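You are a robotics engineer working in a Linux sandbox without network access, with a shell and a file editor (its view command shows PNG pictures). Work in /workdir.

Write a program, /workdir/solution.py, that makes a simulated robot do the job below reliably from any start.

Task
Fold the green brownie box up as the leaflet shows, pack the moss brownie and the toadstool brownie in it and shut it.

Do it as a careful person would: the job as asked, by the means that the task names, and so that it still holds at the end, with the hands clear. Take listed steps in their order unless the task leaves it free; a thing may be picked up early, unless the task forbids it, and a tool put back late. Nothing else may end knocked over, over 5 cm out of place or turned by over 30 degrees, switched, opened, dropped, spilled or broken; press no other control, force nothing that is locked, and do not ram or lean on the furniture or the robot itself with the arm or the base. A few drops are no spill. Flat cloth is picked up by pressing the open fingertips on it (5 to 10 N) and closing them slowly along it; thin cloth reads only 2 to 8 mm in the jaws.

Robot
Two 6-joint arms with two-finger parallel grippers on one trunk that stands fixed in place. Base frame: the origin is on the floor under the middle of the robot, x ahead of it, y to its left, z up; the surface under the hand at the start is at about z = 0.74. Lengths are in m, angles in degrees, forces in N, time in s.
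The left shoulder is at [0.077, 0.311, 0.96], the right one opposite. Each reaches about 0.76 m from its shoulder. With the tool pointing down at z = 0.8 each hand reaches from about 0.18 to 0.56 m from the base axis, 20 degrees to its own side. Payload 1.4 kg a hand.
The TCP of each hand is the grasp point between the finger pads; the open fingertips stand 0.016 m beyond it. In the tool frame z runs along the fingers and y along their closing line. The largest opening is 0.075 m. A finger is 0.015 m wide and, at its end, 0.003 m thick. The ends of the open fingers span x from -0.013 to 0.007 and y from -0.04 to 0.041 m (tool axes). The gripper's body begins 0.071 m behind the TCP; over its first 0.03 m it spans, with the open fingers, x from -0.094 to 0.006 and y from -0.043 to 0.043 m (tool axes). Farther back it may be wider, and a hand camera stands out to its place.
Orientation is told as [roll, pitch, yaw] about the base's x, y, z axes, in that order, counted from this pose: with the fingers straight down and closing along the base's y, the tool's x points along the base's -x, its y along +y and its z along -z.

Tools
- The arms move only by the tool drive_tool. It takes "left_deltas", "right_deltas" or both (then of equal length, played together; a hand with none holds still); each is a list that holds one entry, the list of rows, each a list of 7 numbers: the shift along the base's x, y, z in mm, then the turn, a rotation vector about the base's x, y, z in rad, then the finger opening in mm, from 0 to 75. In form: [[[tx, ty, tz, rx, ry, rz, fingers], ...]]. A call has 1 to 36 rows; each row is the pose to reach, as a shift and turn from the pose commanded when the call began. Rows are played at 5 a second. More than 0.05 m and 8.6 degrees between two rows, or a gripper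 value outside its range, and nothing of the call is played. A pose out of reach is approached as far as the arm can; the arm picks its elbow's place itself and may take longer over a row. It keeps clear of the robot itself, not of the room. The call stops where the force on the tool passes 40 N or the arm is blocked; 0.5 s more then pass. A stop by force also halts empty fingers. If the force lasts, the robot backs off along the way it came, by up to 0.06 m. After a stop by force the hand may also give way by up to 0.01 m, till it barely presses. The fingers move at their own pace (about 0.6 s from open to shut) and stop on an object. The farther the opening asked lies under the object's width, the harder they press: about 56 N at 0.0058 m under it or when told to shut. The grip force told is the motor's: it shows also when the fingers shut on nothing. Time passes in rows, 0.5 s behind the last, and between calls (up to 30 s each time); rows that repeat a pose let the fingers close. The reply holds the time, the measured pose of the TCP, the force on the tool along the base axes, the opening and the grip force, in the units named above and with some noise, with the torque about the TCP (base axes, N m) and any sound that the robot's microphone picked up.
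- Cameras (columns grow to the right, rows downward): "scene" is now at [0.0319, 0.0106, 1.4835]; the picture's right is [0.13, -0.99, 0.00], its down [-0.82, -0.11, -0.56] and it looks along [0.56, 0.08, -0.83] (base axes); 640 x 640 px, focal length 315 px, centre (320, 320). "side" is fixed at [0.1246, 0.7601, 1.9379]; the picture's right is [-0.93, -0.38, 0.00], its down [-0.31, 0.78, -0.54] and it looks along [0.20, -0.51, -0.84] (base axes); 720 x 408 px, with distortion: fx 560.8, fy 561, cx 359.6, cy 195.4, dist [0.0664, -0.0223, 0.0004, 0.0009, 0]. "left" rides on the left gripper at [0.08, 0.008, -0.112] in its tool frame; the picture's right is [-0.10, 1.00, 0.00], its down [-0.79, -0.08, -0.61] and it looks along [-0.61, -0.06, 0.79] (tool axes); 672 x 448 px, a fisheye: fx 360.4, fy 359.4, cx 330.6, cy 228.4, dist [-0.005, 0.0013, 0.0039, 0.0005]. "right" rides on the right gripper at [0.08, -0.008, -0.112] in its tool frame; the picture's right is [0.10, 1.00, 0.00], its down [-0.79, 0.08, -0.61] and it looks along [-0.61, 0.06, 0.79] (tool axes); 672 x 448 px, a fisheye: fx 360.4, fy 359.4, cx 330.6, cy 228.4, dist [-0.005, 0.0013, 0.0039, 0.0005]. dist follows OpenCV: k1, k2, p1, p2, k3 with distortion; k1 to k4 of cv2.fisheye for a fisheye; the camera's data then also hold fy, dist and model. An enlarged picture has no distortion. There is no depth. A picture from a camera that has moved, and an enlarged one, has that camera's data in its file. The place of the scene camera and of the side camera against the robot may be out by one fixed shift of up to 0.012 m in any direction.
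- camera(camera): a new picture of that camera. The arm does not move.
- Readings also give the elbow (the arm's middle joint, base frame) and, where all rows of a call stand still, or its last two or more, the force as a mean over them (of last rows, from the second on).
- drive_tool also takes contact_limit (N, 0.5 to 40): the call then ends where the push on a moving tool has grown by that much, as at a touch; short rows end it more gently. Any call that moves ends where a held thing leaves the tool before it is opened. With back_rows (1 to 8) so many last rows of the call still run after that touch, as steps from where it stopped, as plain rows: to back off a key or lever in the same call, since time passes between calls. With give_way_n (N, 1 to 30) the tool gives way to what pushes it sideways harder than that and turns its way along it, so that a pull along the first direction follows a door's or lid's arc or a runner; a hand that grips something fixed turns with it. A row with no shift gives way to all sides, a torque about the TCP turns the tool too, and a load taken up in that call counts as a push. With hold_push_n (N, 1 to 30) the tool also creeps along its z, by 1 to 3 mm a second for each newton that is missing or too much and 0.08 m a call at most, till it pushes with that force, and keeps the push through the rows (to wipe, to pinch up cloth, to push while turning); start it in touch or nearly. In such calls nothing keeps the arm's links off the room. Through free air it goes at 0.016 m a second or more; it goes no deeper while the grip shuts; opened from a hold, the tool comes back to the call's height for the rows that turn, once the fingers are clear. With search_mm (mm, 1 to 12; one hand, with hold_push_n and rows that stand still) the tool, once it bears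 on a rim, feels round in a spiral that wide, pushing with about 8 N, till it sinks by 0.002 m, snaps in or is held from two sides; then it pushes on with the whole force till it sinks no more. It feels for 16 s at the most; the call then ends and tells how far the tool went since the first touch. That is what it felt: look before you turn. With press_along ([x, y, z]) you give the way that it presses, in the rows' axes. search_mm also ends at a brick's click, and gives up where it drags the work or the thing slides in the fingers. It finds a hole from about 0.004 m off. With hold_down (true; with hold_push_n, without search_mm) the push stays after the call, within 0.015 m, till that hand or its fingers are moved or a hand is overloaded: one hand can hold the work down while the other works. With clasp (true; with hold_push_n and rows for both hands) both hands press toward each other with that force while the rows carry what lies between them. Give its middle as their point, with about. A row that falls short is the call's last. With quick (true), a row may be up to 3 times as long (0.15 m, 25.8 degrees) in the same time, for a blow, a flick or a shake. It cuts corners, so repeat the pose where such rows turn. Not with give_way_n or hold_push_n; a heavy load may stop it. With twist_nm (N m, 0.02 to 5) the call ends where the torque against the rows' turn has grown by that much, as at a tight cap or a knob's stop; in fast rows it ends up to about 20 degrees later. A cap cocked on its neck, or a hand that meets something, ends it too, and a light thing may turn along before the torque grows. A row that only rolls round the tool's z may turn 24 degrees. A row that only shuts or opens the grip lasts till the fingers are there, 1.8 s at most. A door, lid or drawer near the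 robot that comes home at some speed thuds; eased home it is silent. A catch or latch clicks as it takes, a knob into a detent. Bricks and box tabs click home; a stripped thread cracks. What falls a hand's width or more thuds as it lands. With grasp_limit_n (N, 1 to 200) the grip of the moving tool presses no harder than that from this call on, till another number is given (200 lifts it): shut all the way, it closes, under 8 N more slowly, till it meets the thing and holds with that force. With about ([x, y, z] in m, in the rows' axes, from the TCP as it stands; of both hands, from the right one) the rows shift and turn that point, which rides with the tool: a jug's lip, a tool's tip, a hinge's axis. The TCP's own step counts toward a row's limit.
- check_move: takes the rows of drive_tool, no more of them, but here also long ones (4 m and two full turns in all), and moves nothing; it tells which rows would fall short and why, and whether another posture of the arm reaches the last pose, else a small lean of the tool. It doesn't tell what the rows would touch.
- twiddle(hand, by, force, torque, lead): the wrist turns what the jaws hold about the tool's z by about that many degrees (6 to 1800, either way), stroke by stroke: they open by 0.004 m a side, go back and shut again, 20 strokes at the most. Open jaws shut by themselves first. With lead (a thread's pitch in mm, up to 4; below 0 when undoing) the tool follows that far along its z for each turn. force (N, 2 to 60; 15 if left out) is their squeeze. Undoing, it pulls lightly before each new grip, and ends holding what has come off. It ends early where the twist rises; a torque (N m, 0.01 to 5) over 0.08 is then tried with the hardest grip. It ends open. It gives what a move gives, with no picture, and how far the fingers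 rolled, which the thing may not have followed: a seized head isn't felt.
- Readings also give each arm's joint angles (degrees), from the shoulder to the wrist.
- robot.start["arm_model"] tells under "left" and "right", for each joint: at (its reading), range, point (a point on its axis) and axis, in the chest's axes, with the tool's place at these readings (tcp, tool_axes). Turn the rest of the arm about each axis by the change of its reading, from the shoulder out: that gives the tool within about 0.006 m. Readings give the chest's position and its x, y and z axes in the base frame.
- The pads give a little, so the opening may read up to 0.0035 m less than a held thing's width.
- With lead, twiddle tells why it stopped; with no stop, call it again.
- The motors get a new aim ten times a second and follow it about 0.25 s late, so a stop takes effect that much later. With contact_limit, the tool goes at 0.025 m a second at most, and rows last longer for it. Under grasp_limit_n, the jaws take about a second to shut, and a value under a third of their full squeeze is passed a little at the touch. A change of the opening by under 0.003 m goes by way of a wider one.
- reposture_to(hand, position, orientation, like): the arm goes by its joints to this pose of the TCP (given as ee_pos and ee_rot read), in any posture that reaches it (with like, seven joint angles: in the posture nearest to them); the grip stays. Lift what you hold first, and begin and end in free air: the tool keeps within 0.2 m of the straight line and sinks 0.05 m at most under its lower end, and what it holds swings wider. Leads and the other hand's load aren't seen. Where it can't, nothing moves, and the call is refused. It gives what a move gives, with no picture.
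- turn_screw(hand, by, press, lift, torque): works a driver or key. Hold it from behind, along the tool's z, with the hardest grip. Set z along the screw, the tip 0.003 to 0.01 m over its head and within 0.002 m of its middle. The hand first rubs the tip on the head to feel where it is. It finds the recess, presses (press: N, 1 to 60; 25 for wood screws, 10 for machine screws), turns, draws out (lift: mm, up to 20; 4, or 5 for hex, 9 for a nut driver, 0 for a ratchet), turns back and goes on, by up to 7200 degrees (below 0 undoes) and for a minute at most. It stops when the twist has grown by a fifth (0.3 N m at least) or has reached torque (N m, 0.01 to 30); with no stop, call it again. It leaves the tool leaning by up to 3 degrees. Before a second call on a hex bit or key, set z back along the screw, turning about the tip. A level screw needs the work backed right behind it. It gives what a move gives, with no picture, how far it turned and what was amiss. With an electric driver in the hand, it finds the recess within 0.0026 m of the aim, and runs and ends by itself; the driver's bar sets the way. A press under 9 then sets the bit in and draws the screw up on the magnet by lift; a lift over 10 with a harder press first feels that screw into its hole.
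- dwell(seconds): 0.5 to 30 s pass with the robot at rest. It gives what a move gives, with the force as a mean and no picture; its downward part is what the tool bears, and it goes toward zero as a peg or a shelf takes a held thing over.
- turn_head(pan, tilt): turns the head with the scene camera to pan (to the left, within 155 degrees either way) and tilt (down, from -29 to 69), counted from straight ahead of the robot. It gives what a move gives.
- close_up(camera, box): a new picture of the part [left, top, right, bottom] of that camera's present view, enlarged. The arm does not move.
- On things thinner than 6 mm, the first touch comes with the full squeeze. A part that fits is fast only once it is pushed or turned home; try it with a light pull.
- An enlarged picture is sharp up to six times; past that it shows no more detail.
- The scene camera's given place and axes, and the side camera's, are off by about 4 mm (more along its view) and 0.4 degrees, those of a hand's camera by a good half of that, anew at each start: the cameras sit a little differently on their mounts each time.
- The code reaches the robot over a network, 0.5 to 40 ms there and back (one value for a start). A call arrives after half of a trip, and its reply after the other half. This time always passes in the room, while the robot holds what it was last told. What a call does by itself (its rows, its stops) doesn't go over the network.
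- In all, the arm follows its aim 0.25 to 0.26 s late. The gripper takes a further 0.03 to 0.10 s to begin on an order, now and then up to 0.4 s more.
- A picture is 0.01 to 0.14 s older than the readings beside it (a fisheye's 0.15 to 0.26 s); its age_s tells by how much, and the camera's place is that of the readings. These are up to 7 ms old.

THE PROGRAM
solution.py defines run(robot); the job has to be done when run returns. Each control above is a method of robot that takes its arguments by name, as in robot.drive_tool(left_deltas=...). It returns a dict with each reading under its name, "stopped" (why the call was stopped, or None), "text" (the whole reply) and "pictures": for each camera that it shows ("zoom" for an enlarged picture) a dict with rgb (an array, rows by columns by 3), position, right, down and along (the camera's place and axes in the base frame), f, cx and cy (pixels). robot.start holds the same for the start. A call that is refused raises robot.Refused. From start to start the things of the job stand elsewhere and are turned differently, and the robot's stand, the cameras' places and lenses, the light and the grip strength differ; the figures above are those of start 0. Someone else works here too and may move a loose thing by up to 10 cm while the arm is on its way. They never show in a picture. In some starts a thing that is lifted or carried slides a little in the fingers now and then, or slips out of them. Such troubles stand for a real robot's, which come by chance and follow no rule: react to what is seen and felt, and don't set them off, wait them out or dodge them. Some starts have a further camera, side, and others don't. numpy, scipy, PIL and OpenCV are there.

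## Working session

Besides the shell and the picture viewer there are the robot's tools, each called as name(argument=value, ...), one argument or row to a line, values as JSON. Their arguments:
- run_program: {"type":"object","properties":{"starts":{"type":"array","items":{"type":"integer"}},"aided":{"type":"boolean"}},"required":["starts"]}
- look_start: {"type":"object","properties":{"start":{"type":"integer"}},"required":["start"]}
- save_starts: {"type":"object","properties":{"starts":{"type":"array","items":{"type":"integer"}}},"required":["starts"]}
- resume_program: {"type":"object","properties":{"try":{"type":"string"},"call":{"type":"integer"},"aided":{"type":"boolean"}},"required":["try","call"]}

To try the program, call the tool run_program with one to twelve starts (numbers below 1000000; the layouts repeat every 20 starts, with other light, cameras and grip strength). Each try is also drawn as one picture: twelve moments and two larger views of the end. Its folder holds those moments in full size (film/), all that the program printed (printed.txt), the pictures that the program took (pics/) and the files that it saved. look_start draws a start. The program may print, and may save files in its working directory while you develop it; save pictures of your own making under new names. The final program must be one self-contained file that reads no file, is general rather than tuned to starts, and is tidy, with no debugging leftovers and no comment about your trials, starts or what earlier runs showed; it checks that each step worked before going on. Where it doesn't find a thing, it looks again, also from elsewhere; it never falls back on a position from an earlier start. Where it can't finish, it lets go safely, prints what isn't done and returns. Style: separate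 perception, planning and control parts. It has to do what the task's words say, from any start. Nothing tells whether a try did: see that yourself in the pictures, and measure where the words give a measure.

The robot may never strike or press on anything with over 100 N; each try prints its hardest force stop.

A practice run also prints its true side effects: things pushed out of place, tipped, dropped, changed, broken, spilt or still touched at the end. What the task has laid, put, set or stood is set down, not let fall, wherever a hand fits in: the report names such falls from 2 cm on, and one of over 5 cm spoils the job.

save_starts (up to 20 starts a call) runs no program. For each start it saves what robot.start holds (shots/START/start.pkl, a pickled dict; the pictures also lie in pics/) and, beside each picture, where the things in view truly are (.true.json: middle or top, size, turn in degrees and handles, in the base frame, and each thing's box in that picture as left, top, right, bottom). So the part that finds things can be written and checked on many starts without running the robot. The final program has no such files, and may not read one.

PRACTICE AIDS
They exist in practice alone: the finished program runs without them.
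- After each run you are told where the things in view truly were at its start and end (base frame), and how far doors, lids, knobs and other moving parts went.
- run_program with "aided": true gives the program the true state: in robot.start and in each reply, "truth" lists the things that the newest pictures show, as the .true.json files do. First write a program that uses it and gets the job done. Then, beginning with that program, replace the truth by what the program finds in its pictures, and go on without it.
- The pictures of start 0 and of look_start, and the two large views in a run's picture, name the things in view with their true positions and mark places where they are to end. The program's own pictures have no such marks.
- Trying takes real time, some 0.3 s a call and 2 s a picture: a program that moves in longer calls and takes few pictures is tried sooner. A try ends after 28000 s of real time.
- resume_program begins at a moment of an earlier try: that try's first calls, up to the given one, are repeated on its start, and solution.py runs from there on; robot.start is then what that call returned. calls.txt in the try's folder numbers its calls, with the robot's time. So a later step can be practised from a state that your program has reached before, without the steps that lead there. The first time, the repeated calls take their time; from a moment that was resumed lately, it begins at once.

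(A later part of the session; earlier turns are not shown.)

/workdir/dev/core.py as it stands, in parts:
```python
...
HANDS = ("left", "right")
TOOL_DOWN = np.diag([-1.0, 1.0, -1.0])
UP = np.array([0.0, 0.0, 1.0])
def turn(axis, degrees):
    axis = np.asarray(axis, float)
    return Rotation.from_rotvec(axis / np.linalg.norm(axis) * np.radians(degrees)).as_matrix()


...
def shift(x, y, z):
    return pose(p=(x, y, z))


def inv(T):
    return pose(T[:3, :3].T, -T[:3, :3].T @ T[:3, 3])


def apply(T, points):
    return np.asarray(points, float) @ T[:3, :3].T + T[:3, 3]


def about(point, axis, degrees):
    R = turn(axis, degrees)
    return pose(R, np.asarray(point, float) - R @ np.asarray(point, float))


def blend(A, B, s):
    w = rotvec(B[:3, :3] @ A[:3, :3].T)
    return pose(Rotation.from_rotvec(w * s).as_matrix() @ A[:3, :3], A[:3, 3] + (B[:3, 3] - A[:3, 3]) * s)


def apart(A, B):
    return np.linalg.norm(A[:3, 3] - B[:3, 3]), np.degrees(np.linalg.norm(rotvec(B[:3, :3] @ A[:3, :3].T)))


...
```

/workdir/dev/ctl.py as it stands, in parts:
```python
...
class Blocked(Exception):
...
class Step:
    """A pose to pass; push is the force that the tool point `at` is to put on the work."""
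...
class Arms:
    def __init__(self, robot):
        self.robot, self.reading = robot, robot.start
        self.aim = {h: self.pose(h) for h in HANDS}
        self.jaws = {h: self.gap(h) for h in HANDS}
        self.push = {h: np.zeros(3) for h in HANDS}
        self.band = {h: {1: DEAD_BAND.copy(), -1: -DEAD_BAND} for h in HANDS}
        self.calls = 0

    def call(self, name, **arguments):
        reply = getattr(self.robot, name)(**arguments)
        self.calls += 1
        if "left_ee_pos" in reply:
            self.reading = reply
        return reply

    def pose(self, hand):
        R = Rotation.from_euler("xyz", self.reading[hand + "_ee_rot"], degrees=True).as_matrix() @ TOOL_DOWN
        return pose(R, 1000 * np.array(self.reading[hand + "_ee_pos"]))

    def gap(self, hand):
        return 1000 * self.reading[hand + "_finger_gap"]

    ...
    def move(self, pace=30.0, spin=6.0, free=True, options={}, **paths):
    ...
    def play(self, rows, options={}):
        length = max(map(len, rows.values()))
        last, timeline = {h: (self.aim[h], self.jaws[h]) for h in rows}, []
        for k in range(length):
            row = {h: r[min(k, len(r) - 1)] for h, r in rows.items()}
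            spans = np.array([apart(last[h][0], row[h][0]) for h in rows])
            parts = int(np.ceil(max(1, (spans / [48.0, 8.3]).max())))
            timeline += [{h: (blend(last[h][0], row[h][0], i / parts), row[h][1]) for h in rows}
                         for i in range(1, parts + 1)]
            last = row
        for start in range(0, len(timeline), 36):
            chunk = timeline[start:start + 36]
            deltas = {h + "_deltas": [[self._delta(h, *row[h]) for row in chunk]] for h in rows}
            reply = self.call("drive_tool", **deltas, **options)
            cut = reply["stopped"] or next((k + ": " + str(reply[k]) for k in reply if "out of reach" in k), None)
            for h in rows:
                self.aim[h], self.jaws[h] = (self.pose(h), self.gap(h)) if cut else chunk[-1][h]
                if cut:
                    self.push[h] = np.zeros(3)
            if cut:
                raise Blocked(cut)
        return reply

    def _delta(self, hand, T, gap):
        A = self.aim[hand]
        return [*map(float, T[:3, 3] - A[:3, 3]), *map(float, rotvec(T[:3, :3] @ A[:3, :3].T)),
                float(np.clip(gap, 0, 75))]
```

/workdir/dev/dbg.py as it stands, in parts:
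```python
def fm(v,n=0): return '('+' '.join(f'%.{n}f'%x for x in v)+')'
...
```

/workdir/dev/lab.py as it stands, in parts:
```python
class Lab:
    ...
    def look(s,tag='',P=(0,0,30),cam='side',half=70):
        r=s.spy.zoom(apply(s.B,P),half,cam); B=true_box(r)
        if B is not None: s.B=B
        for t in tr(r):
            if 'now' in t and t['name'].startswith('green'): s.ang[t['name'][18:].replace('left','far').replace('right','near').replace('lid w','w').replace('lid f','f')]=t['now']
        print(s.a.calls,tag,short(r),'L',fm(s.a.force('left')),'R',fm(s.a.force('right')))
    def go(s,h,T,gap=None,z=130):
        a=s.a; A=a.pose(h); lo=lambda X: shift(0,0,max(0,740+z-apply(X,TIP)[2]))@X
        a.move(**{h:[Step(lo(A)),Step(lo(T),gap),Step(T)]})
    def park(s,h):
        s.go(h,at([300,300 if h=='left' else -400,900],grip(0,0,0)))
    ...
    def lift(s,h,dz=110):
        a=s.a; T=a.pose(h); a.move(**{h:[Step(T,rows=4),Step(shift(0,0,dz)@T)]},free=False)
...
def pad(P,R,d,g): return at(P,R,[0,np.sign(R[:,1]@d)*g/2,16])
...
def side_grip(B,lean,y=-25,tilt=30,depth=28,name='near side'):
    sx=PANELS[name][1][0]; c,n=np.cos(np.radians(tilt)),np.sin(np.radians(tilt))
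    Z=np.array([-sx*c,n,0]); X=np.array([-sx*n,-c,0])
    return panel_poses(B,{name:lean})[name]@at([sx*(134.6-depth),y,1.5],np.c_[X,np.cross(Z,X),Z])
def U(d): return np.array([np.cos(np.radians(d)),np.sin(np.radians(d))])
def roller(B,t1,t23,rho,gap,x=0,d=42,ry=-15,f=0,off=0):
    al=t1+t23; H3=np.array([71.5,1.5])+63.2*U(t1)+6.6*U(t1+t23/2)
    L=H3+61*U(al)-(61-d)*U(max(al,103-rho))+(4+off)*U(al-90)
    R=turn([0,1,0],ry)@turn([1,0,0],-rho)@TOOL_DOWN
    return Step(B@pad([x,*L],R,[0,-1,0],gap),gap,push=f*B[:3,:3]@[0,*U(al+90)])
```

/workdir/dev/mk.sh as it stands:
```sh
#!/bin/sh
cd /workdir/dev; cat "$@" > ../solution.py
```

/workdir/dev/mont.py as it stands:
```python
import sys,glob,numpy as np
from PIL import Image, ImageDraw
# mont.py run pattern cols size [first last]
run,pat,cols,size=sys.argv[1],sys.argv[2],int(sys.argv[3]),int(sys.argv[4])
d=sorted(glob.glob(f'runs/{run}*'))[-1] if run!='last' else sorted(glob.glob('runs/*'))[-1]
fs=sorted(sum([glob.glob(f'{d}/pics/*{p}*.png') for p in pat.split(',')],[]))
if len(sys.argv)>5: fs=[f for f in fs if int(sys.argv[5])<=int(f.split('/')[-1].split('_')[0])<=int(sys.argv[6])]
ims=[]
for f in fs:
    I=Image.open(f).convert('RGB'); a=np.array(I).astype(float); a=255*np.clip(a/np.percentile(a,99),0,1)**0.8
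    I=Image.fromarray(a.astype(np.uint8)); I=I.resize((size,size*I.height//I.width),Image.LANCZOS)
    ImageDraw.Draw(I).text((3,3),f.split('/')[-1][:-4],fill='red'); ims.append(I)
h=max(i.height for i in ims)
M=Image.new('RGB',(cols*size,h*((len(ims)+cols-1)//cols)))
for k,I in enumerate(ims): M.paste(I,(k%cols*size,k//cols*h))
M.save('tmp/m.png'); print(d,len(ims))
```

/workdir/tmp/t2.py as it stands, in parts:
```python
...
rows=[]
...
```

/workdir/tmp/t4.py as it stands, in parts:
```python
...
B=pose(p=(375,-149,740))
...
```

View /workdir/tmp/m.png

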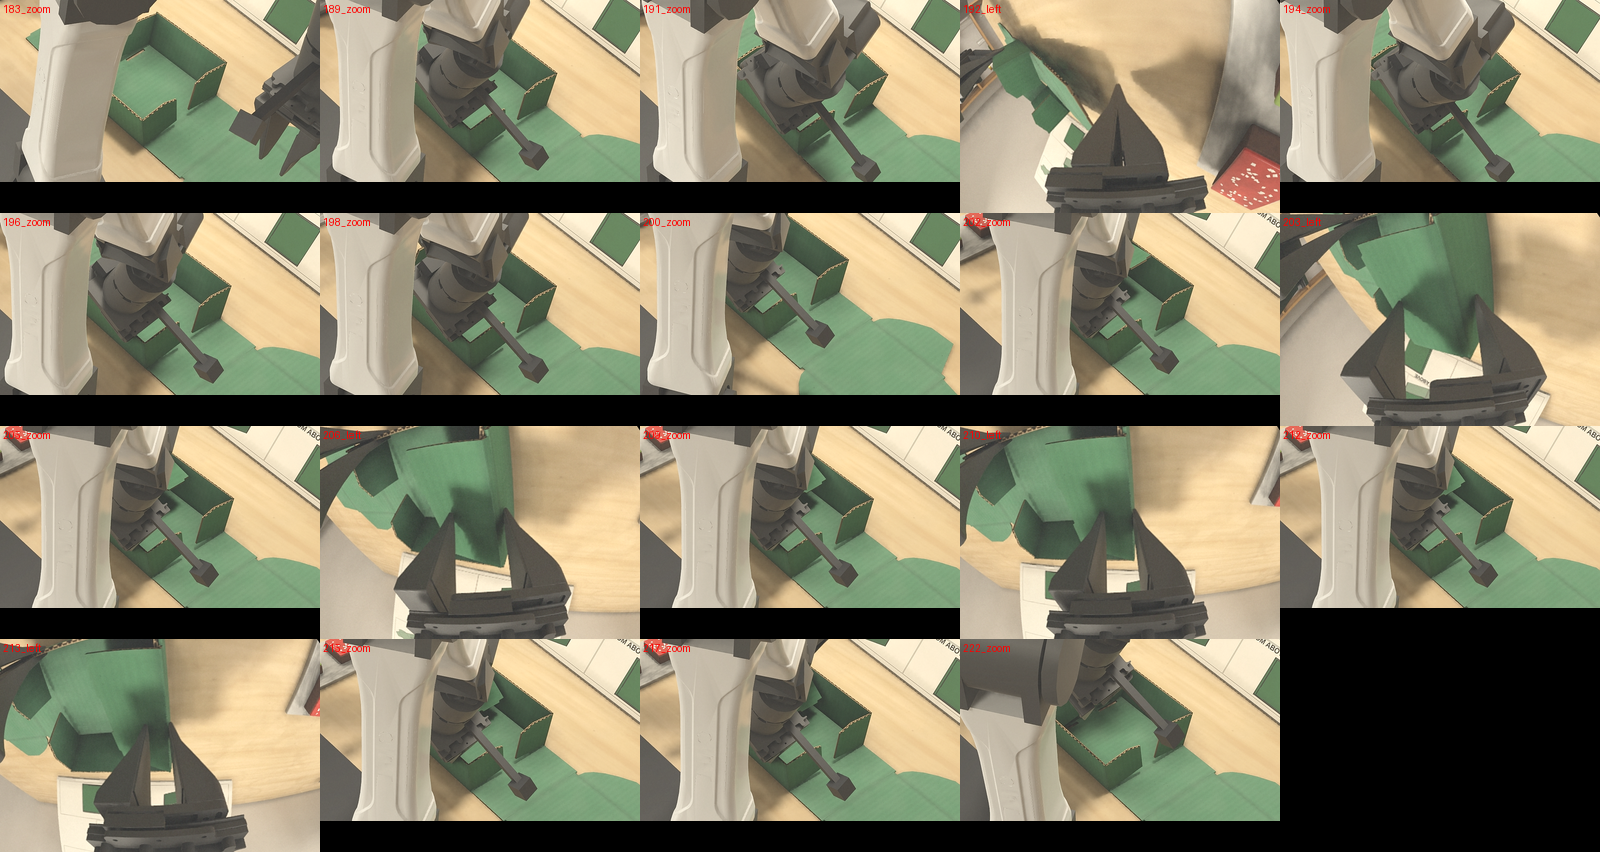

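```bash
cd /workdir/dev
cat >> lab.py <<'E'
def straddle(B,z=3,y=-25,tilt=30,x=-55,g=40):
    R=turn([1,0,0],tilt)@turn([0,1,0],-3)@turn(UP,90)@TOOL_DOWN
    return B@pad([x,y,z],R,[1,0,0],g)
E
cat > e15.py <<'E'
def run(robot):
    s=Lab(robot); a=s.a; ry=-22
    G=lambda B,dp=28: side_grip(B,83,depth=dp)
    s.go('right',G(s.B,-15),36,110); s.go('left',roller(s.B@shift(0,35,22),10,2,45,0,-10,ry=ry).T,0,60)
    a.move(right=[Step(G(s.B))]); a.play({'right':[(a.aim['right'],0)]*2},dict(grasp_limit_n=200))
    T=a.pose('right'); tilt=about(apply(s.B,[0,-71.5,0]),s.B[:3,0],9); B=s.B.copy()
    a.move(right=[Step(tilt@T,rows=4)],left=[Step(roller(B@shift(0,32,0),12,2,45,0,-10,ry=ry).T,rows=4)],free=False)
    a.move(left=[roller(B,12,2,45,0,-10,ry=ry)],pace=12)
    a.move(right=[Step(T,rows=3)],free=False); a.play({'right':[(a.aim['right'],40)]*2}); s.look('let go')
    a.move(right=[Step(straddle(B,14))]); a.move(right=[Step(straddle(B,-4),rows=4)],free=False); a.move(right=[Step(a.pose('right'),push=[0,0,-15],rows=6)]); s.look('down'); B=s.B.copy()
    a.move(left=[roller(B,t,0.2*t,45,0,-10,f=2,ry=ry) for t in np.linspace(15,90,12)],pace=14,free=False); s.look('up')
    for seq in ([(90,50,45,45),(91,70,41,60),(91,90,35,62)],[(91,112,25,53)],[(91,135,14,42)],[(91,150,8,31)],[(91,165,3,20)],[(91,180,0,12)]):
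        a.move(left=[roller(B,*q,10,f=3,ry=ry) for q in seq],pace=7,spin=4,free=False); s.look('roll'); a.call('camera',camera='left')
        if seq[0][1]==135: s.lift('right',80); s.park('right'); s.look('right gone')
    r=a.play({'left':[(a.aim['left'],0)]*3},dict(grasp_limit_n=200)); print(r['text'][-300:],a.gap('left')); s.look('pinched')
    a.play({'left':[(a.aim['left'],30)]*3}); s.look('open'); s.lift('left',70); s.look('end')
E
./mk.sh core.py box.py ctl.py dbg.py lab.py e15.py
```

```text
(no output)
```

resume_program(
  try="026_start2",
  call=149,
  aided=true,
)

```text
start 2: the program ran to its end; ended at 405 s after 44 calls; force stops 0; side effects: none; picture: runs/029_start2/film.png
truly, at the start (base frame, m): green brownie box middle [0.368, -0.106, 0.741], turned -179.0 degrees; moss brownie middle [0.259, 0.208, 0.758], turned -93.0 degrees; green brownie box inside top [0.368, -0.108, 0.743], turned -179.0 degrees; toadstool brownie middle [0.379, 0.202, 0.758], turned -93.0 degrees; green brownie box right side middle [0.265, -0.109, 0.741], turned to -0.0 degrees (shut 90.0, open 0.0); green brownie box front wall middle [0.366, -0.003, 0.741], turned to -0.0 degrees (shut 90.0, open 0.0); green brownie box right front ear middle [0.263, -0.011, 0.741], turned to -0.0 degrees (shut 90.0, open 0.0); green brownie box wall top middle [0.366, 0.032, 0.741], turned to -0.0 degrees (shut 90.0, open 0.0); green brownie box inner wall middle [0.365, 0.066, 0.741], turned to -0.0 degrees (shut 90.0, open 0.0); green brownie box right back ear middle [0.267, -0.206, 0.741], turned to 0.0 degrees (shut 90.0, open 0.0); green brownie box back wall middle [0.371, -0.21, 0.741], turned to -0.0 degrees (shut 90.0, open 0.0); green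 brownie box left side middle [0.472, -0.104, 0.741], turned to -0.0 degrees (shut 90.0, open 0.0); green brownie box left front ear middle [0.469, -0.007, 0.741], turned to -0.0 degrees (shut 90.0, open 0.0); marble brownie board middle [0.319, 0.205, 0.744], turned -93.0 degrees; green brownie box left back ear middle [0.473, -0.202, 0.741], turned to 0.0 degrees (shut 90.0, open 0.0); green brownie box lid middle [0.373, -0.308, 0.741], turned to -0.0 degrees (shut 90.0, open 0.0)
truly, at the end (base frame, m): green brownie box middle [0.375, -0.265, 0.742], turned 168.0 degrees; moss brownie middle [0.259, 0.208, 0.758], turned -93.0 degrees; green brownie box inside top [0.375, -0.266, 0.743], turned 168.0 degrees; toadstool brownie middle [0.379, 0.202, 0.758], turned -93.0 degrees; green brownie box inner wall middle [0.404, -0.131, 0.819], turned to 1.4 degrees (shut 90.0, open 0.0); green brownie box wall top middle [0.4, -0.152, 0.792], turned to 1.4 degrees (shut 90.0, open 0.0); green brownie box front wall middle [0.395, -0.175, 0.765], turned to 48.9 degrees (shut 90.0, open 0.0); green brownie box right front ear middle [0.343, -0.188, 0.778], turned to 90.0 degrees (shut 90.0, open 0.0); green brownie box right back ear middle [0.313, -0.322, 0.778], turned to 87.8 degrees (shut 90.0, open 0.0); green brownie box left front ear middle [0.436, -0.208, 0.778], turned to 88.6 degrees (shut 90.0, open 0.0); green brownie box left back ear middle [0.407, -0.342, 0.778], turned to 89.4 degrees (shut 90.0, open 0.0); green brownie box back wall middle [0.353, -0.366, 0.741], turned to -0.0 degrees (shut 90.0, open 0.0); green brownie box lid middle [0.332, -0.461, 0.741], turned to 0.0 degrees (shut 90.0, open 0.0); green brownie box right lid wing middle [0.243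, -0.445, 0.742], turned to 0.3 degrees (shut 90.0, open 0.0); green brownie box right side middle [0.3, -0.248, 0.773], turned to 80.3 degrees (shut 90.0, open 0.0); green brownie box left lid wing middle [0.42, -0.484, 0.742], turned to 0.1 degrees (shut 90.0, open 0.0)
truly, parts that move: green brownie box right side turns from 90 (shut) to 0 (open) degrees: -0 at the start, -0 to 82.1 on the way, 80.3 at the end; green brownie box front wall turns from 90 (shut) to 0 (open) degrees: -0 at the start, -0 to 91.9 on the way, 48.9 at the end; green brownie box right front ear turns from 90 (shut) to 0 (open) degrees: -0 at the start, -0 to 100.4 on the way, 90 at the end; green brownie box wall top turns from 90 (shut) to 0 (open) degrees: -0 at the start, -0.1 to 7.2 on the way, 1.4 at the end; green brownie box inner wall turns from 90 (shut) to 0 (open) degrees: -0 at the start, -0 to 6.3 on the way, 1.4 at the end; green brownie box right back ear turns from 90 (shut) to 0 (open) degrees: 0 at the start, 0 to 88.8 on the way, 87.8 at the end; green brownie box back wall turns from 90 (shut) to 0 (open) degrees: -0 at the start, -0 to 4.5 on the way, -0 at the end; green brownie box left side turns from 90 (shut) to 0 (open) degrees: -0 at the start, -0 to 81.1 on the way, 80.1 at the end
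2 resume box(375 -149 742)y-1t0 lfe=89 rfe=90 ls=81 rbe=89 rs=82 L (-1 0 -2) R (-6 2 -2)
11 let go box(376 -155 744)y-2t2 rs=81 iw=3 rbe=89 wt=3 rfe=90 fw=3 bw=1 lbe=90 lfe=88 ls=81 L (-3 3 3) R (-4 -2 -0)
15 down box(376 -156 742)y-3t0 rs=81 iw=2 rbe=89 wt=3 rfe=90 fw=6 lbe=90 ls=81 lfe=88 L (-3 3 3) R (0 -3 24)
17 up box(378 -163 741)y-6t0 rs=81 iw=6 rbe=88 wt=7 rfe=90 fw=87 lfe=89 lbe=90 ls=81 L (-6 7 1) R (0 -4 24)
19 roll box(381 -196 741)y-13t0 rs=80 wt=2 fw=91 iw=1 rfe=96 rbe=88 lfe=96 ls=80 lbe=90 L (-5 7 4) R (-1 -4 23)
22 roll box(382 -202 741)y-14t0 rs=80 wt=1 fw=92 iw=1 rfe=100 rbe=88 lfe=100 ls=80 lbe=90 L (-6 10 10) R (0 -2 23)
25 roll box(382 -203 741)y-14t0 rs=80 wt=4 fw=90 rfe=95 iw=3 lfe=94 rbe=88 ls=80 lbe=89 L (-4 6 3) R (-1 -4 26)
29 right gone box(375 -242 742)y-12t1 wt=2 fw=62 iw=2 rfe=90 lfe=89 rs=80 rbe=88 ls=80 lbe=89 L (1 0 1) R (-5 2 -2)
31 roll box(374 -250 742)y-12t0 wt=2 iw=2 fw=58 rfe=90 lfe=89 rbe=88 rs=80 lbe=89 ls=80 L (-7 9 1) R (-5 2 -2)
34 roll box(373 -257 742)y-12t0 wt=2 iw=2 fw=57 rfe=90 lfe=89 rbe=88 lbe=89 rs=80 ls=80 L (-7 10 1) R (-6 2 -2)
37 roll box(375 -263 742)y-12t0 iw=2 wt=2 fw=56 rfe=90 lfe=89 rbe=88 lbe=89 rs=80 ls=80 L (-7 12 1) R (-6 3 -2)
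.0
right_joint angles: [-19.2, 9.6, 0.0, 109.2, 62.5, 90.8, -19.8]
right_elbow: [0.121, -0.3211, 1.2201]
left joints allow a turn about the tool's z of: [170.0, -70.0]
chest position: [0.0001, 0.0001, 0.9598]
chest axes: [[1.0, 0.0, 0.0], [0.0, 1.0, 0.0], [0.0, 0.0, 1.0]]
head pan, tilt: [4.0, 66.8] 0.0
40 pinched box(375 -263 741)y-12t0 iw=2 wt=2 fw=56 rfe=90 lfe=89 rbe=88 lbe=89 rs=80 ls=80 L (-5 9 1) R (-6 2 -2)
42 open box(375 -264 741)y-12t0 iw=2 wt=2 fw=56 rfe=90 lfe=89 rbe=88 lbe=89 rs=80 ls=80 L (0 -1 -0) R (-5 2 -2)
44 end box(375 -265 742)y-12t0 iw=1 wt=1 fw=49 rfe=90 rbe=88 lfe=89 lbe=89 rs=80 L (-1 3 -4) R (-4 2 -2)
```

```bash
cd /workdir; python3 dev/mont.py last zoom,left 5 320
```

```text
runs/029_start2 20
```

View /workdir/tmp/m.png

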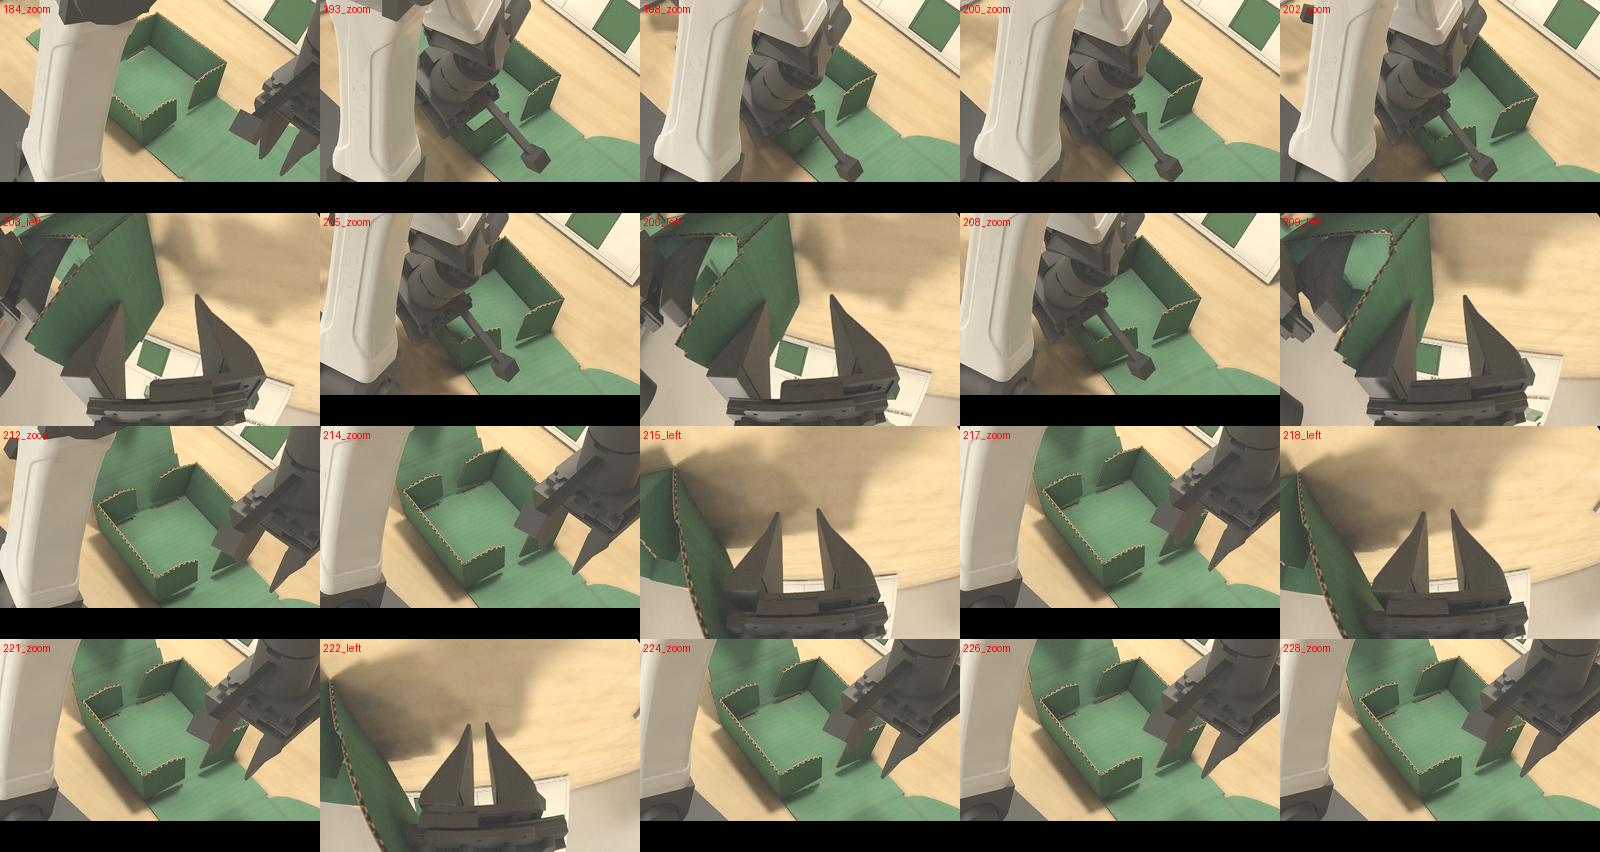

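```bash
cd /workdir/dev
cat > e15.py <<'E'
def run(robot):
    s=Lab(robot); a=s.a; ry=-22
    G=lambda B,dp=28,ln=83: side_grip(B,ln,depth=dp)
    s.go('right',G(s.B,-15),36,110); s.go('left',roller(s.B@shift(0,35,22),10,2,45,0,-30,ry=ry).T,0,60)
    a.move(right=[Step(G(s.B))]); a.play({'right':[(a.aim['right'],0)]*2},dict(grasp_limit_n=200))
    T=a.pose('right'); tilt=about(apply(s.B,[0,-71.5,0]),s.B[:3,0],9); B=s.B.copy(); T=about(apply(B,[-71.5,0,1.5]),B[:3,1],9)@T
    a.move(right=[Step(tilt@T,rows=4)],left=[Step(roller(B@shift(0,32,0),12,2,45,0,-30,ry=ry).T,rows=4)],free=False)
    a.move(left=[roller(B,12,2,45,0,-30,ry=ry)],pace=12)
    a.move(right=[Step(T,rows=3),Step(T,push=[0,0,-10],rows=4)],free=False); s.look('down'); B=s.B.copy()
    a.move(left=[roller(B,t,0.2*t,45,0,-30+t/3,f=2,ry=ry) for t in np.linspace(15,90,12)],pace=14,free=False); s.look('up'); B=s.B.copy()
    f=4
    for seq in ([(90,50,45,45),(91,70,41,60),(91,90,35,62)],[(91,105,30,57)],[(91,120,24,51)],[(91,135,18,44)],[(91,150,12,34)],[(91,165,6,22)],[(91,180,0,12)]):
        for k in range(3):
            st=[roller(B,*q,10,f=f,ry=ry) for q in (seq if k==0 else seq[-1:])]
            a.move(left=st,pace=7,spin=4,free=False)
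            tip=lambda T:apply(inv(B)@T,[0,-seq[-1][3]/2,16]); e=tip(st[-1].T)-tip(a.pose('left')); lag=e[1:]@U(seq[-1][1]+181)
            s.look('roll %d f%.0f e%s'%(seq[-1][1],f,fm(e)))
            if lag<5 or f>=16: break
            f=min(16,f+lag/2)
        a.call('camera',camera='left')
        if seq[0][1]==150:
            a.move(right=[Step(a.pose('right'),rows=3)],free=False); a.play({'right':[(a.aim['right'],24)]*2}); a.move(right=[Step(G(B,-40,85))]); s.park('right'); s.look('right gone')
    r=a.play({'left':[(a.aim['left'],0)]*3},dict(grasp_limit_n=200)); print([l for l in r['text'].split('\n') if 'sound' in l or 'click' in l],a.gap('left')); s.look('pinched')
    a.move(left=[Step(a.pose('left'),rows=3)],free=False); a.play({'left':[(a.aim['left'],30)]*3}); s.look('open'); s.lift('left',70); s.look('end')
E
./mk.sh core.py box.py ctl.py dbg.py lab.py e15.py
```

```text
(no output)
```

resume_program(
  try="026_start2",
  call=149,
  aided=true,
)

```text
start 2: the program crashed; ended at 387 s after 22 calls; force stops 0; side effects: bake box front is still touched; bake box inner is still touched; bake box right side is still touched; picture: runs/030_start2/film.png
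truly, at the start (base frame, m): green brownie box middle [0.368, -0.106, 0.741], turned -179.0 degrees; moss brownie middle [0.259, 0.208, 0.758], turned -93.0 degrees; green brownie box inside top [0.368, -0.108, 0.743], turned -179.0 degrees; toadstool brownie middle [0.379, 0.202, 0.758], turned -93.0 degrees; green brownie box right side middle [0.265, -0.109, 0.741], turned to -0.0 degrees (shut 90.0, open 0.0); green brownie box front wall middle [0.366, -0.003, 0.741], turned to -0.0 degrees (shut 90.0, open 0.0); green brownie box right front ear middle [0.263, -0.011, 0.741], turned to -0.0 degrees (shut 90.0, open 0.0); green brownie box wall top middle [0.366, 0.032, 0.741], turned to -0.0 degrees (shut 90.0, open 0.0); green brownie box inner wall middle [0.365, 0.066, 0.741], turned to -0.0 degrees (shut 90.0, open 0.0); green brownie box right back ear middle [0.267, -0.206, 0.741], turned to 0.0 degrees (shut 90.0, open 0.0); green brownie box back wall middle [0.371, -0.21, 0.741], turned to -0.0 degrees (shut 90.0, open 0.0); green brownie box left side middle [0.472, -0.104, 0.741], turned to -0.0 degrees (shut 90.0, open 0.0); green brownie box left front ear middle [0.469, -0.007, 0.741], turned to -0.0 degrees (shut 90.0, open 0.0); marble brownie board middle [0.319, 0.205, 0.744], turned -93.0 degrees; green brownie box left back ear middle [0.473, -0.202, 0.741], turned to 0.0 degrees (shut 90.0, open 0.0); green brownie box lid middle [0.373, -0.308, 0.741], turned to -0.0 degrees (shut 90.0, open 0.0)
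truly, at the end (base frame, m): green brownie box middle [0.381, -0.156, 0.741], turned 176.0 degrees; moss brownie middle [0.259, 0.208, 0.758], turned -93.0 degrees; green brownie box inside top [0.381, -0.157, 0.743], turned 176.0 degrees; toadstool brownie middle [0.379, 0.202, 0.758], turned -93.0 degrees; green brownie box inner wall middle [0.384, -0.112, 0.792], turned to 95.3 degrees (shut 90.0, open 0.0); green brownie box wall top middle [0.386, -0.085, 0.808], turned to 31.9 degrees (shut 90.0, open 0.0); green brownie box front wall middle [0.386, -0.083, 0.773], turned to 88.9 degrees (shut 90.0, open 0.0); green brownie box right side middle [0.31, -0.151, 0.773], turned to 90.2 degrees (shut 90.0, open 0.0); green brownie box left front ear middle [0.432, -0.09, 0.776], turned to 89.7 degrees (shut 90.0, open 0.0); green brownie box right back ear middle [0.335, -0.221, 0.773], turned to 88.7 degrees (shut 90.0, open 0.0); green brownie box right front ear middle [0.344, -0.085, 0.773], turned to 90.3 degrees (shut 90.0, open 0.0); green brownie box left side middle [0.456, -0.161, 0.773], turned to 83.1 degrees (shut 90.0, open 0.0); green brownie box back wall middle [0.374, -0.259, 0.742], turned to 0.1 degrees (shut 90.0, open 0.0); green brownie box left back ear middle [0.422, -0.227, 0.776], turned to 90.2 degrees (shut 90.0, open 0.0); green brownie box right lid wing middle [0.277, -0.354, 0.742], turned to 0.3 degrees (shut 90.0, open 0.0); green brownie box lid middle [0.368, -0.356, 0.742], turned to -0.1 degrees (shut 90.0, open 0.0)
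truly, parts that move: green brownie box right side turns from 90 (shut) to 0 (open) degrees: -0 at the start, -0 to 90.2 on the way, 90.2 at the end; green brownie box front wall turns from 90 (shut) to 0 (open) degrees: -0 at the start, -0 to 90.5 on the way, 88.9 at the end; green brownie box right front ear turns from 90 (shut) to 0 (open) degrees: -0 at the start, -0 to 92.6 on the way, 90.3 at the end; green brownie box wall top turns from 90 (shut) to 0 (open) degrees: -0 at the start, -0.1 to 41.4 on the way, 31.9 at the end; green brownie box inner wall turns from 90 (shut) to 0 (open) degrees: -0 at the start, -0 to 95.3 on the way, 95.3 at the end; green brownie box right back ear turns from 90 (shut) to 0 (open) degrees: 0 at the start, 0 to 88.8 on the way, 88.7 at the end; green brownie box back wall turns from 90 (shut) to 0 (open) degrees: -0 at the start, -0 to 7.7 on the way, 0.1 at the end; green brownie box left side turns from 90 (shut) to 0 (open) degrees: -0 at the start, -0 to 83.1 on the way, 83.1 at the end
2 resume box(375 -149 742)y-1t0 lfe=89 rfe=90 ls=81 rbe=89 rs=82 L (-1 0 -2) R (-6 2 -2)
10 down box(379 -154 742)y-2t0 rs=90 rbe=89 iw=4 wt=4 rfe=90 fw=8 lbe=90 ls=81 lfe=89 L (-2 3 4) R (-7 -6 16)
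12 up box(381 -156 741)y-4t0 iw=6 rs=90 rbe=89 wt=7 fw=90 rfe=90 lfe=90 lbe=90 ls=81 L (-7 8 1) R (-4 -5 14)
14 roll 90 f4 e(12 1 2) box(381 -156 741)y-4t0 wt=41 iw=55 fw=90 rs=90 rbe=89 rfe=93 lfe=95 ls=81 lbe=90 L (-6 5 6) R (-3 -4 14)
17 roll 105 f4 e(6 1 -2) box(381 -156 741)y-4t0 wt=36 iw=70 fw=90 rs=90 lfe=94 rbe=89 rfe=91 ls=82 lbe=90 L (-6 6 6) R (-4 -3 14)
20 roll 120 f4 e(2 -0 -3) box(381 -156 741)y-4t0 iw=87 wt=32 fw=90 rs=90 lfe=91 rbe=89 rfe=90 ls=82 lbe=90 L (-6 6 6) R (-4 -4 14)
Traceback (most recent call last):
  File "solution.py", line 384, in run
    a.move(left=st,pace=7,spin=4,free=False)
    ~~~~~~^^^^^^^^^^^^^^^^^^^^^^^^^^^^^^^^^^
  File "solution.py", line 226, in move
    reply = self.play({h: rows for h, (rows, _) in planned.items()}, options)
  File "solution.py", line 252, in play
    raise Blocked(cut)
<run_path>.Blocked: stopped in row 2 (left hand): the held thing left the tool; the commanded pose is now the measured one
```

```bash
cd /workdir; python3 dev/mont.py last left 4 400
```

```text
runs/030_start2 3
```

View /workdir/tmp/m.png

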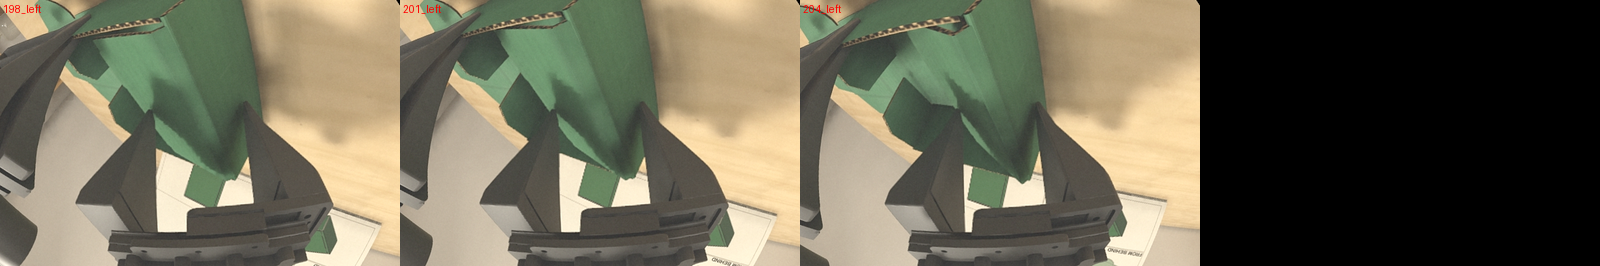

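```bash
cd /workdir/dev; python3 - <<'E'
s=open('ctl.py').read()
old=s[s.index('        for start in range(0, len(timeline), 36):'):s.index('    def _delta')]
new='''        while timeline:
            chunk, timeline = timeline[:36], timeline[36:]
            deltas = {h + "_deltas": [[self._delta(h, *row[h]) for row in chunk]] for h in rows}
            reply = self.call("drive_tool", **deltas, **options)
            cut = reply["stopped"] or next((k + ": " + str(reply[k]) for k in reply if "out of reach" in k), None)
            for h in rows:
                self.aim[h], self.jaws[h] = (self.pose(h), self.gap(h)) if cut else chunk[-1][h]
            if cut and "held thing left" in cut and not self.carrying:
                timeline = chunk[int(re.search(r"row (\\d+)", cut).group(1)):] + timeline or chunk[-1:]
                timeline = self._bridged(timeline[0]) + timeline[1:]
            elif cut:
                self.push.update({h: np.zeros(3) for h in rows})
                raise Blocked(cut)
        return reply

    def _bridged(self, row, start=None):
        start = start or {h: (self.aim[h], self.jaws[h]) for h in row}
        spans = np.array([apart(start[h][0], row[h][0]) for h in row])
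        parts = int(np.ceil(max(1, (spans / [48.0, 8.3]).max())))
        return [{h: (blend(start[h][0], row[h][0], i / parts), row[h][1]) for h in row} for i in range(1, parts + 1)]

'''
s=s.replace(old,new)
old=s[s.index('        last, timeline = {h'):s.index('        while timeline')]
s=s.replace(old,'''        timeline = []
        for k in range(length):
            timeline += self._bridged({h: r[min(k, len(r) - 1)] for h, r in rows.items()}, timeline and timeline[-1])
''')
s=s.replace("self.calls = 0","self.calls, self.carrying = 0, False")
open('ctl.py','w').write(s)
s=open('core.py').read(); open('core.py','w').write('import re\n\n'+s)
E
./mk.sh core.py box.py ctl.py dbg.py lab.py e15.py
```

```text
(no output)
```

resume_program(
  try="026_start2",
  call=149,
  aided=true,
)

```text
start 2: the program crashed; ended at 394 s after 33 calls; force stops 0; side effects: bake box front is still touched; bake box inner is still touched; picture: runs/031_start2/film.png
truly, at the start (base frame, m): green brownie box middle [0.368, -0.106, 0.741], turned -179.0 degrees; moss brownie middle [0.259, 0.208, 0.758], turned -93.0 degrees; green brownie box inside top [0.368, -0.108, 0.743], turned -179.0 degrees; toadstool brownie middle [0.379, 0.202, 0.758], turned -93.0 degrees; green brownie box right side middle [0.265, -0.109, 0.741], turned to -0.0 degrees (shut 90.0, open 0.0); green brownie box front wall middle [0.366, -0.003, 0.741], turned to -0.0 degrees (shut 90.0, open 0.0); green brownie box right front ear middle [0.263, -0.011, 0.741], turned to -0.0 degrees (shut 90.0, open 0.0); green brownie box wall top middle [0.366, 0.032, 0.741], turned to -0.0 degrees (shut 90.0, open 0.0); green brownie box inner wall middle [0.365, 0.066, 0.741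], turned to -0.0 degrees (shut 90.0, open 0.0); green brownie box right back ear middle [0.267, -0.206, 0.741], turned to 0.0 degrees (shut 90.0, open 0.0); green brownie box back wall middle [0.371, -0.21, 0.741], turned to -0.0 degrees (shut 90.0, open 0.0); green brownie box left side middle [0.472, -0.104, 0.741], turned to -0.0 degrees (shut 90.0, open 0.0); green brownie box left front ear middle [0.469, -0.007, 0.741], turned to -0.0 degrees (shut 90.0, open 0.0); marble brownie board middle [0.319, 0.205, 0.744], turned -93.0 degrees; green brownie box left back ear middle [0.473, -0.202, 0.741], turned to 0.0 degrees (shut 90.0, open 0.0); green brownie box lid middle [0.373, -0.308, 0.741], turned to -0.0 degrees (shut 90.0, open 0.0)
truly, at the end (base frame, m): green brownie box middle [0.381, -0.134, 0.742], turned 177.0 degrees; moss brownie middle [0.259, 0.208, 0.758], turned -93.0 degrees; green brownie box inside top [0.381, -0.136, 0.744], turned 177.0 degrees; toadstool brownie middle [0.379, 0.202, 0.758], turned -93.0 degrees; green brownie box front wall middle [0.385, -0.063, 0.775], turned to 89.5 degrees (shut 90.0, open 0.0); green brownie box inner wall middle [0.384, -0.08, 0.782], turned to 113.3 degrees (shut 90.0, open 0.0); green brownie box left front ear middle [0.428, -0.068, 0.776], turned to 89.6 degrees (shut 90.0, open 0.0); green brownie box right back ear middle [0.334, -0.201, 0.775], turned to 88.6 degrees (shut 90.0, open 0.0); green brownie box wall top middle [0.385, -0.065, 0.809], turned to 44.0 degrees (shut 90.0, open 0.0); green brownie box right side middle [0.308, -0.131, 0.774], turned to 86.8 degrees (shut 90.0, open 0.0); green brownie box right front ear middle [0.341, -0.064, 0.776], turned to 89.6 degrees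 (shut 90.0, open 0.0); green brownie box left side middle [0.454, -0.138, 0.774], turned to 86.7 degrees (shut 90.0, open 0.0); green brownie box back wall middle [0.376, -0.237, 0.742], turned to 0.6 degrees (shut 90.0, open 0.0); green brownie box left back ear middle [0.422, -0.205, 0.775], turned to 90.1 degrees (shut 90.0, open 0.0); green brownie box right lid wing middle [0.281, -0.334, 0.742], turned to 0.3 degrees (shut 90.0, open 0.0); green brownie box lid middle [0.371, -0.335, 0.742], turned to -0.0 degrees (shut 90.0, open 0.0)
truly, parts that move: green brownie box right side turns from 90 (shut) to 0 (open) degrees: -0 at the start, -0 to 90 on the way, 86.8 at the end; green brownie box front wall turns from 90 (shut) to 0 (open) degrees: -0 at the start, -0 to 90.4 on the way, 89.5 at the end; green brownie box right front ear turns from 90 (shut) to 0 (open) degrees: -0 at the start, -0 to 90.4 on the way, 89.6 at the end; green brownie box wall top turns from 90 (shut) to 0 (open) degrees: -0 at the start, -0.1 to 44.2 on the way, 44 at the end; green brownie box inner wall turns from 90 (shut) to 0 (open) degrees: -0 at the start, -0 to 113.8 on the way, 113.3 at the end; green brownie box right back ear turns from 90 (shut) to 0 (open) degrees: 0 at the start, 0 to 88.8 on the way, 88.6 at the end; green brownie box back wall turns from 90 (shut) to 0 (open) degrees: -0 at the start, -0 to 7.8 on the way, 0.6 at the end; green brownie box left side turns from 90 (shut) to 0 (open) degrees: -0 at the start, -0 to 86.7 on the way, 86.7 at the end
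2 resume box(375 -149 742)y-1t0 lfe=89 rfe=90 ls=81 rbe=89 rs=82 L (-1 0 -2) R (-6 2 -2)
10 down box(379 -153 742)y-2t0 rs=89 rbe=89 iw=4 wt=4 rfe=90 fw=8 lbe=90 ls=81 lfe=88 L (-4 3 3) R (-4 -5 14)
12 up box(381 -155 741)y-4t0 iw=6 rs=90 rbe=89 wt=7 fw=90 rfe=90 lfe=90 lbe=90 ls=81 L (-6 7 1) R (-3 -3 14)
14 roll 90 f4 e(10 2 1) box(382 -155 741)y-4t0 wt=42 iw=52 fw=90 rs=90 rbe=89 lfe=95 rfe=90 ls=81 lbe=90 L (-6 7 5) R (-3 -3 14)
17 roll 105 f4 e(4 1 -3) box(382 -155 741)y-4t0 wt=36 iw=69 fw=90 rs=90 lfe=94 rbe=89 rfe=90 ls=82 lbe=90 L (-6 6 6) R (-4 -3 14)
20 roll 120 f4 e(1 1 -7) box(382 -155 741)y-4t0 wt=32 iw=84 fw=90 rs=90 lfe=93 rbe=89 rfe=90 ls=82 lbe=90 L (-7 7 7) R (-3 -3 14)
22 roll 120 f7 e(-1 -3 1) box(382 -155 741)y-4t0 iw=93 wt=31 fw=90 rs=90 lfe=92 rbe=89 rfe=90 ls=83 lbe=90 L (0 -1 10) R (-3 -3 14)
26 roll 135 f7 e(-4 -1 3) box(382 -155 741)y-4t0 iw=104 fw=89 wt=33 lfe=89 rs=90 rbe=89 rfe=90 ls=84 lbe=90 L (-6 3 10) R (-0 -1 0)
30 roll 150 f7 e(-7 -2 4) box(382 -155 742)y-4t0 iw=111 fw=89 wt=41 lfe=90 rs=90 rbe=89 rfe=90 ls=86 lbe=90 L (-4 1 8) R (0 0 -0)
Traceback (most recent call last):
  File "solution.py", line 396, in run
    a.move(right=[Step(a.pose('right'),rows=3)],free=False); a.play({'right':[(a.aim['right'],24)]*2}); a.move(right=[Step(G(B,-40,85))]); s.park('right'); s.look('right gone')
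                                                             ~~~~~~^^^^^^^^^^^^^^^^^^^^^^^^^^^^^^^^^^^
  File "solution.py", line 251, in play
    raise Blocked(cut)
<run_path>.Blocked: right hand out of reach, approached as far as the arm can: row 1 (row 1: the arm can't take that pose from this posture; short by 0.0 m and 3.0 degrees)
```

```bash
cd /workdir; python3 dev/mont.py last left 4 400
```

```text
runs/031_start2 5
```

View /workdir/tmp/m.png

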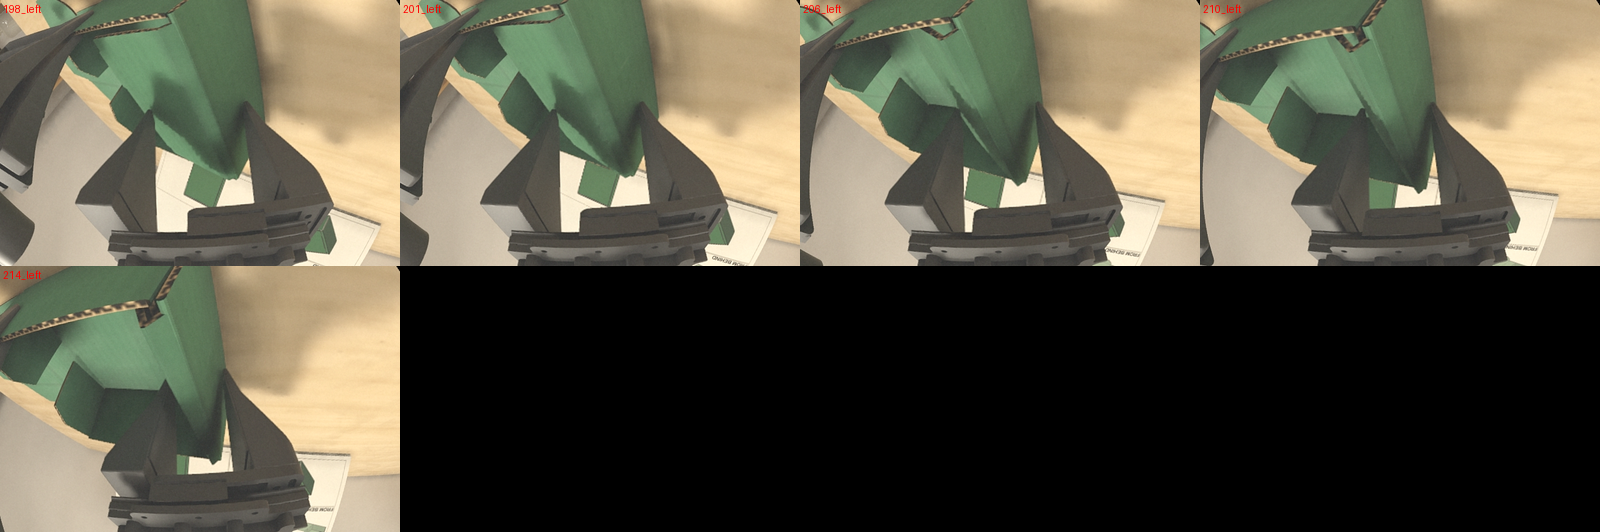

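```bash
cd /workdir/dev; python3 - <<'E'
s=open('ctl.py').read()
old=s[s.index('        while timeline:'):s.index('    def _bridged')]
new='''        while timeline:
            chunk, timeline, wanted = timeline[:36], timeline[36:], {h: (self.aim[h], self.jaws[h]) for h in HANDS}
            deltas = {h + "_deltas": [[self._delta(h, *row[h]) for row in chunk]] for h in chunk[0]}
            reply = self.call("drive_tool", **deltas, **options)
            cut = reply["stopped"] or next((k + ": " + str(reply[k]) for k in reply if "out of reach" in k), None)
            for h in chunk[0]:
                self.aim[h], self.jaws[h] = chunk[-1][h]
            if not cut:
                continue
            self.aim = {h: self.pose(h) for h in HANDS}
            if "held thing left" not in cut or self.carrying:
                self.push = {h: np.zeros(3) for h in HANDS}
                raise Blocked(cut)
            rest = chunk[int(re.search(r"row (\\d+)", cut).group(1)) - 1:] + timeline
            rest = [{**wanted, **row} for row in rest]
            timeline = self._bridged(rest[0]) + rest[1:]
        return reply

'''
s=s.replace(old,new)
open('ctl.py','w').write(s)
E
./mk.sh core.py box.py ctl.py dbg.py lab.py e15.py
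```

```text
(no output)
```

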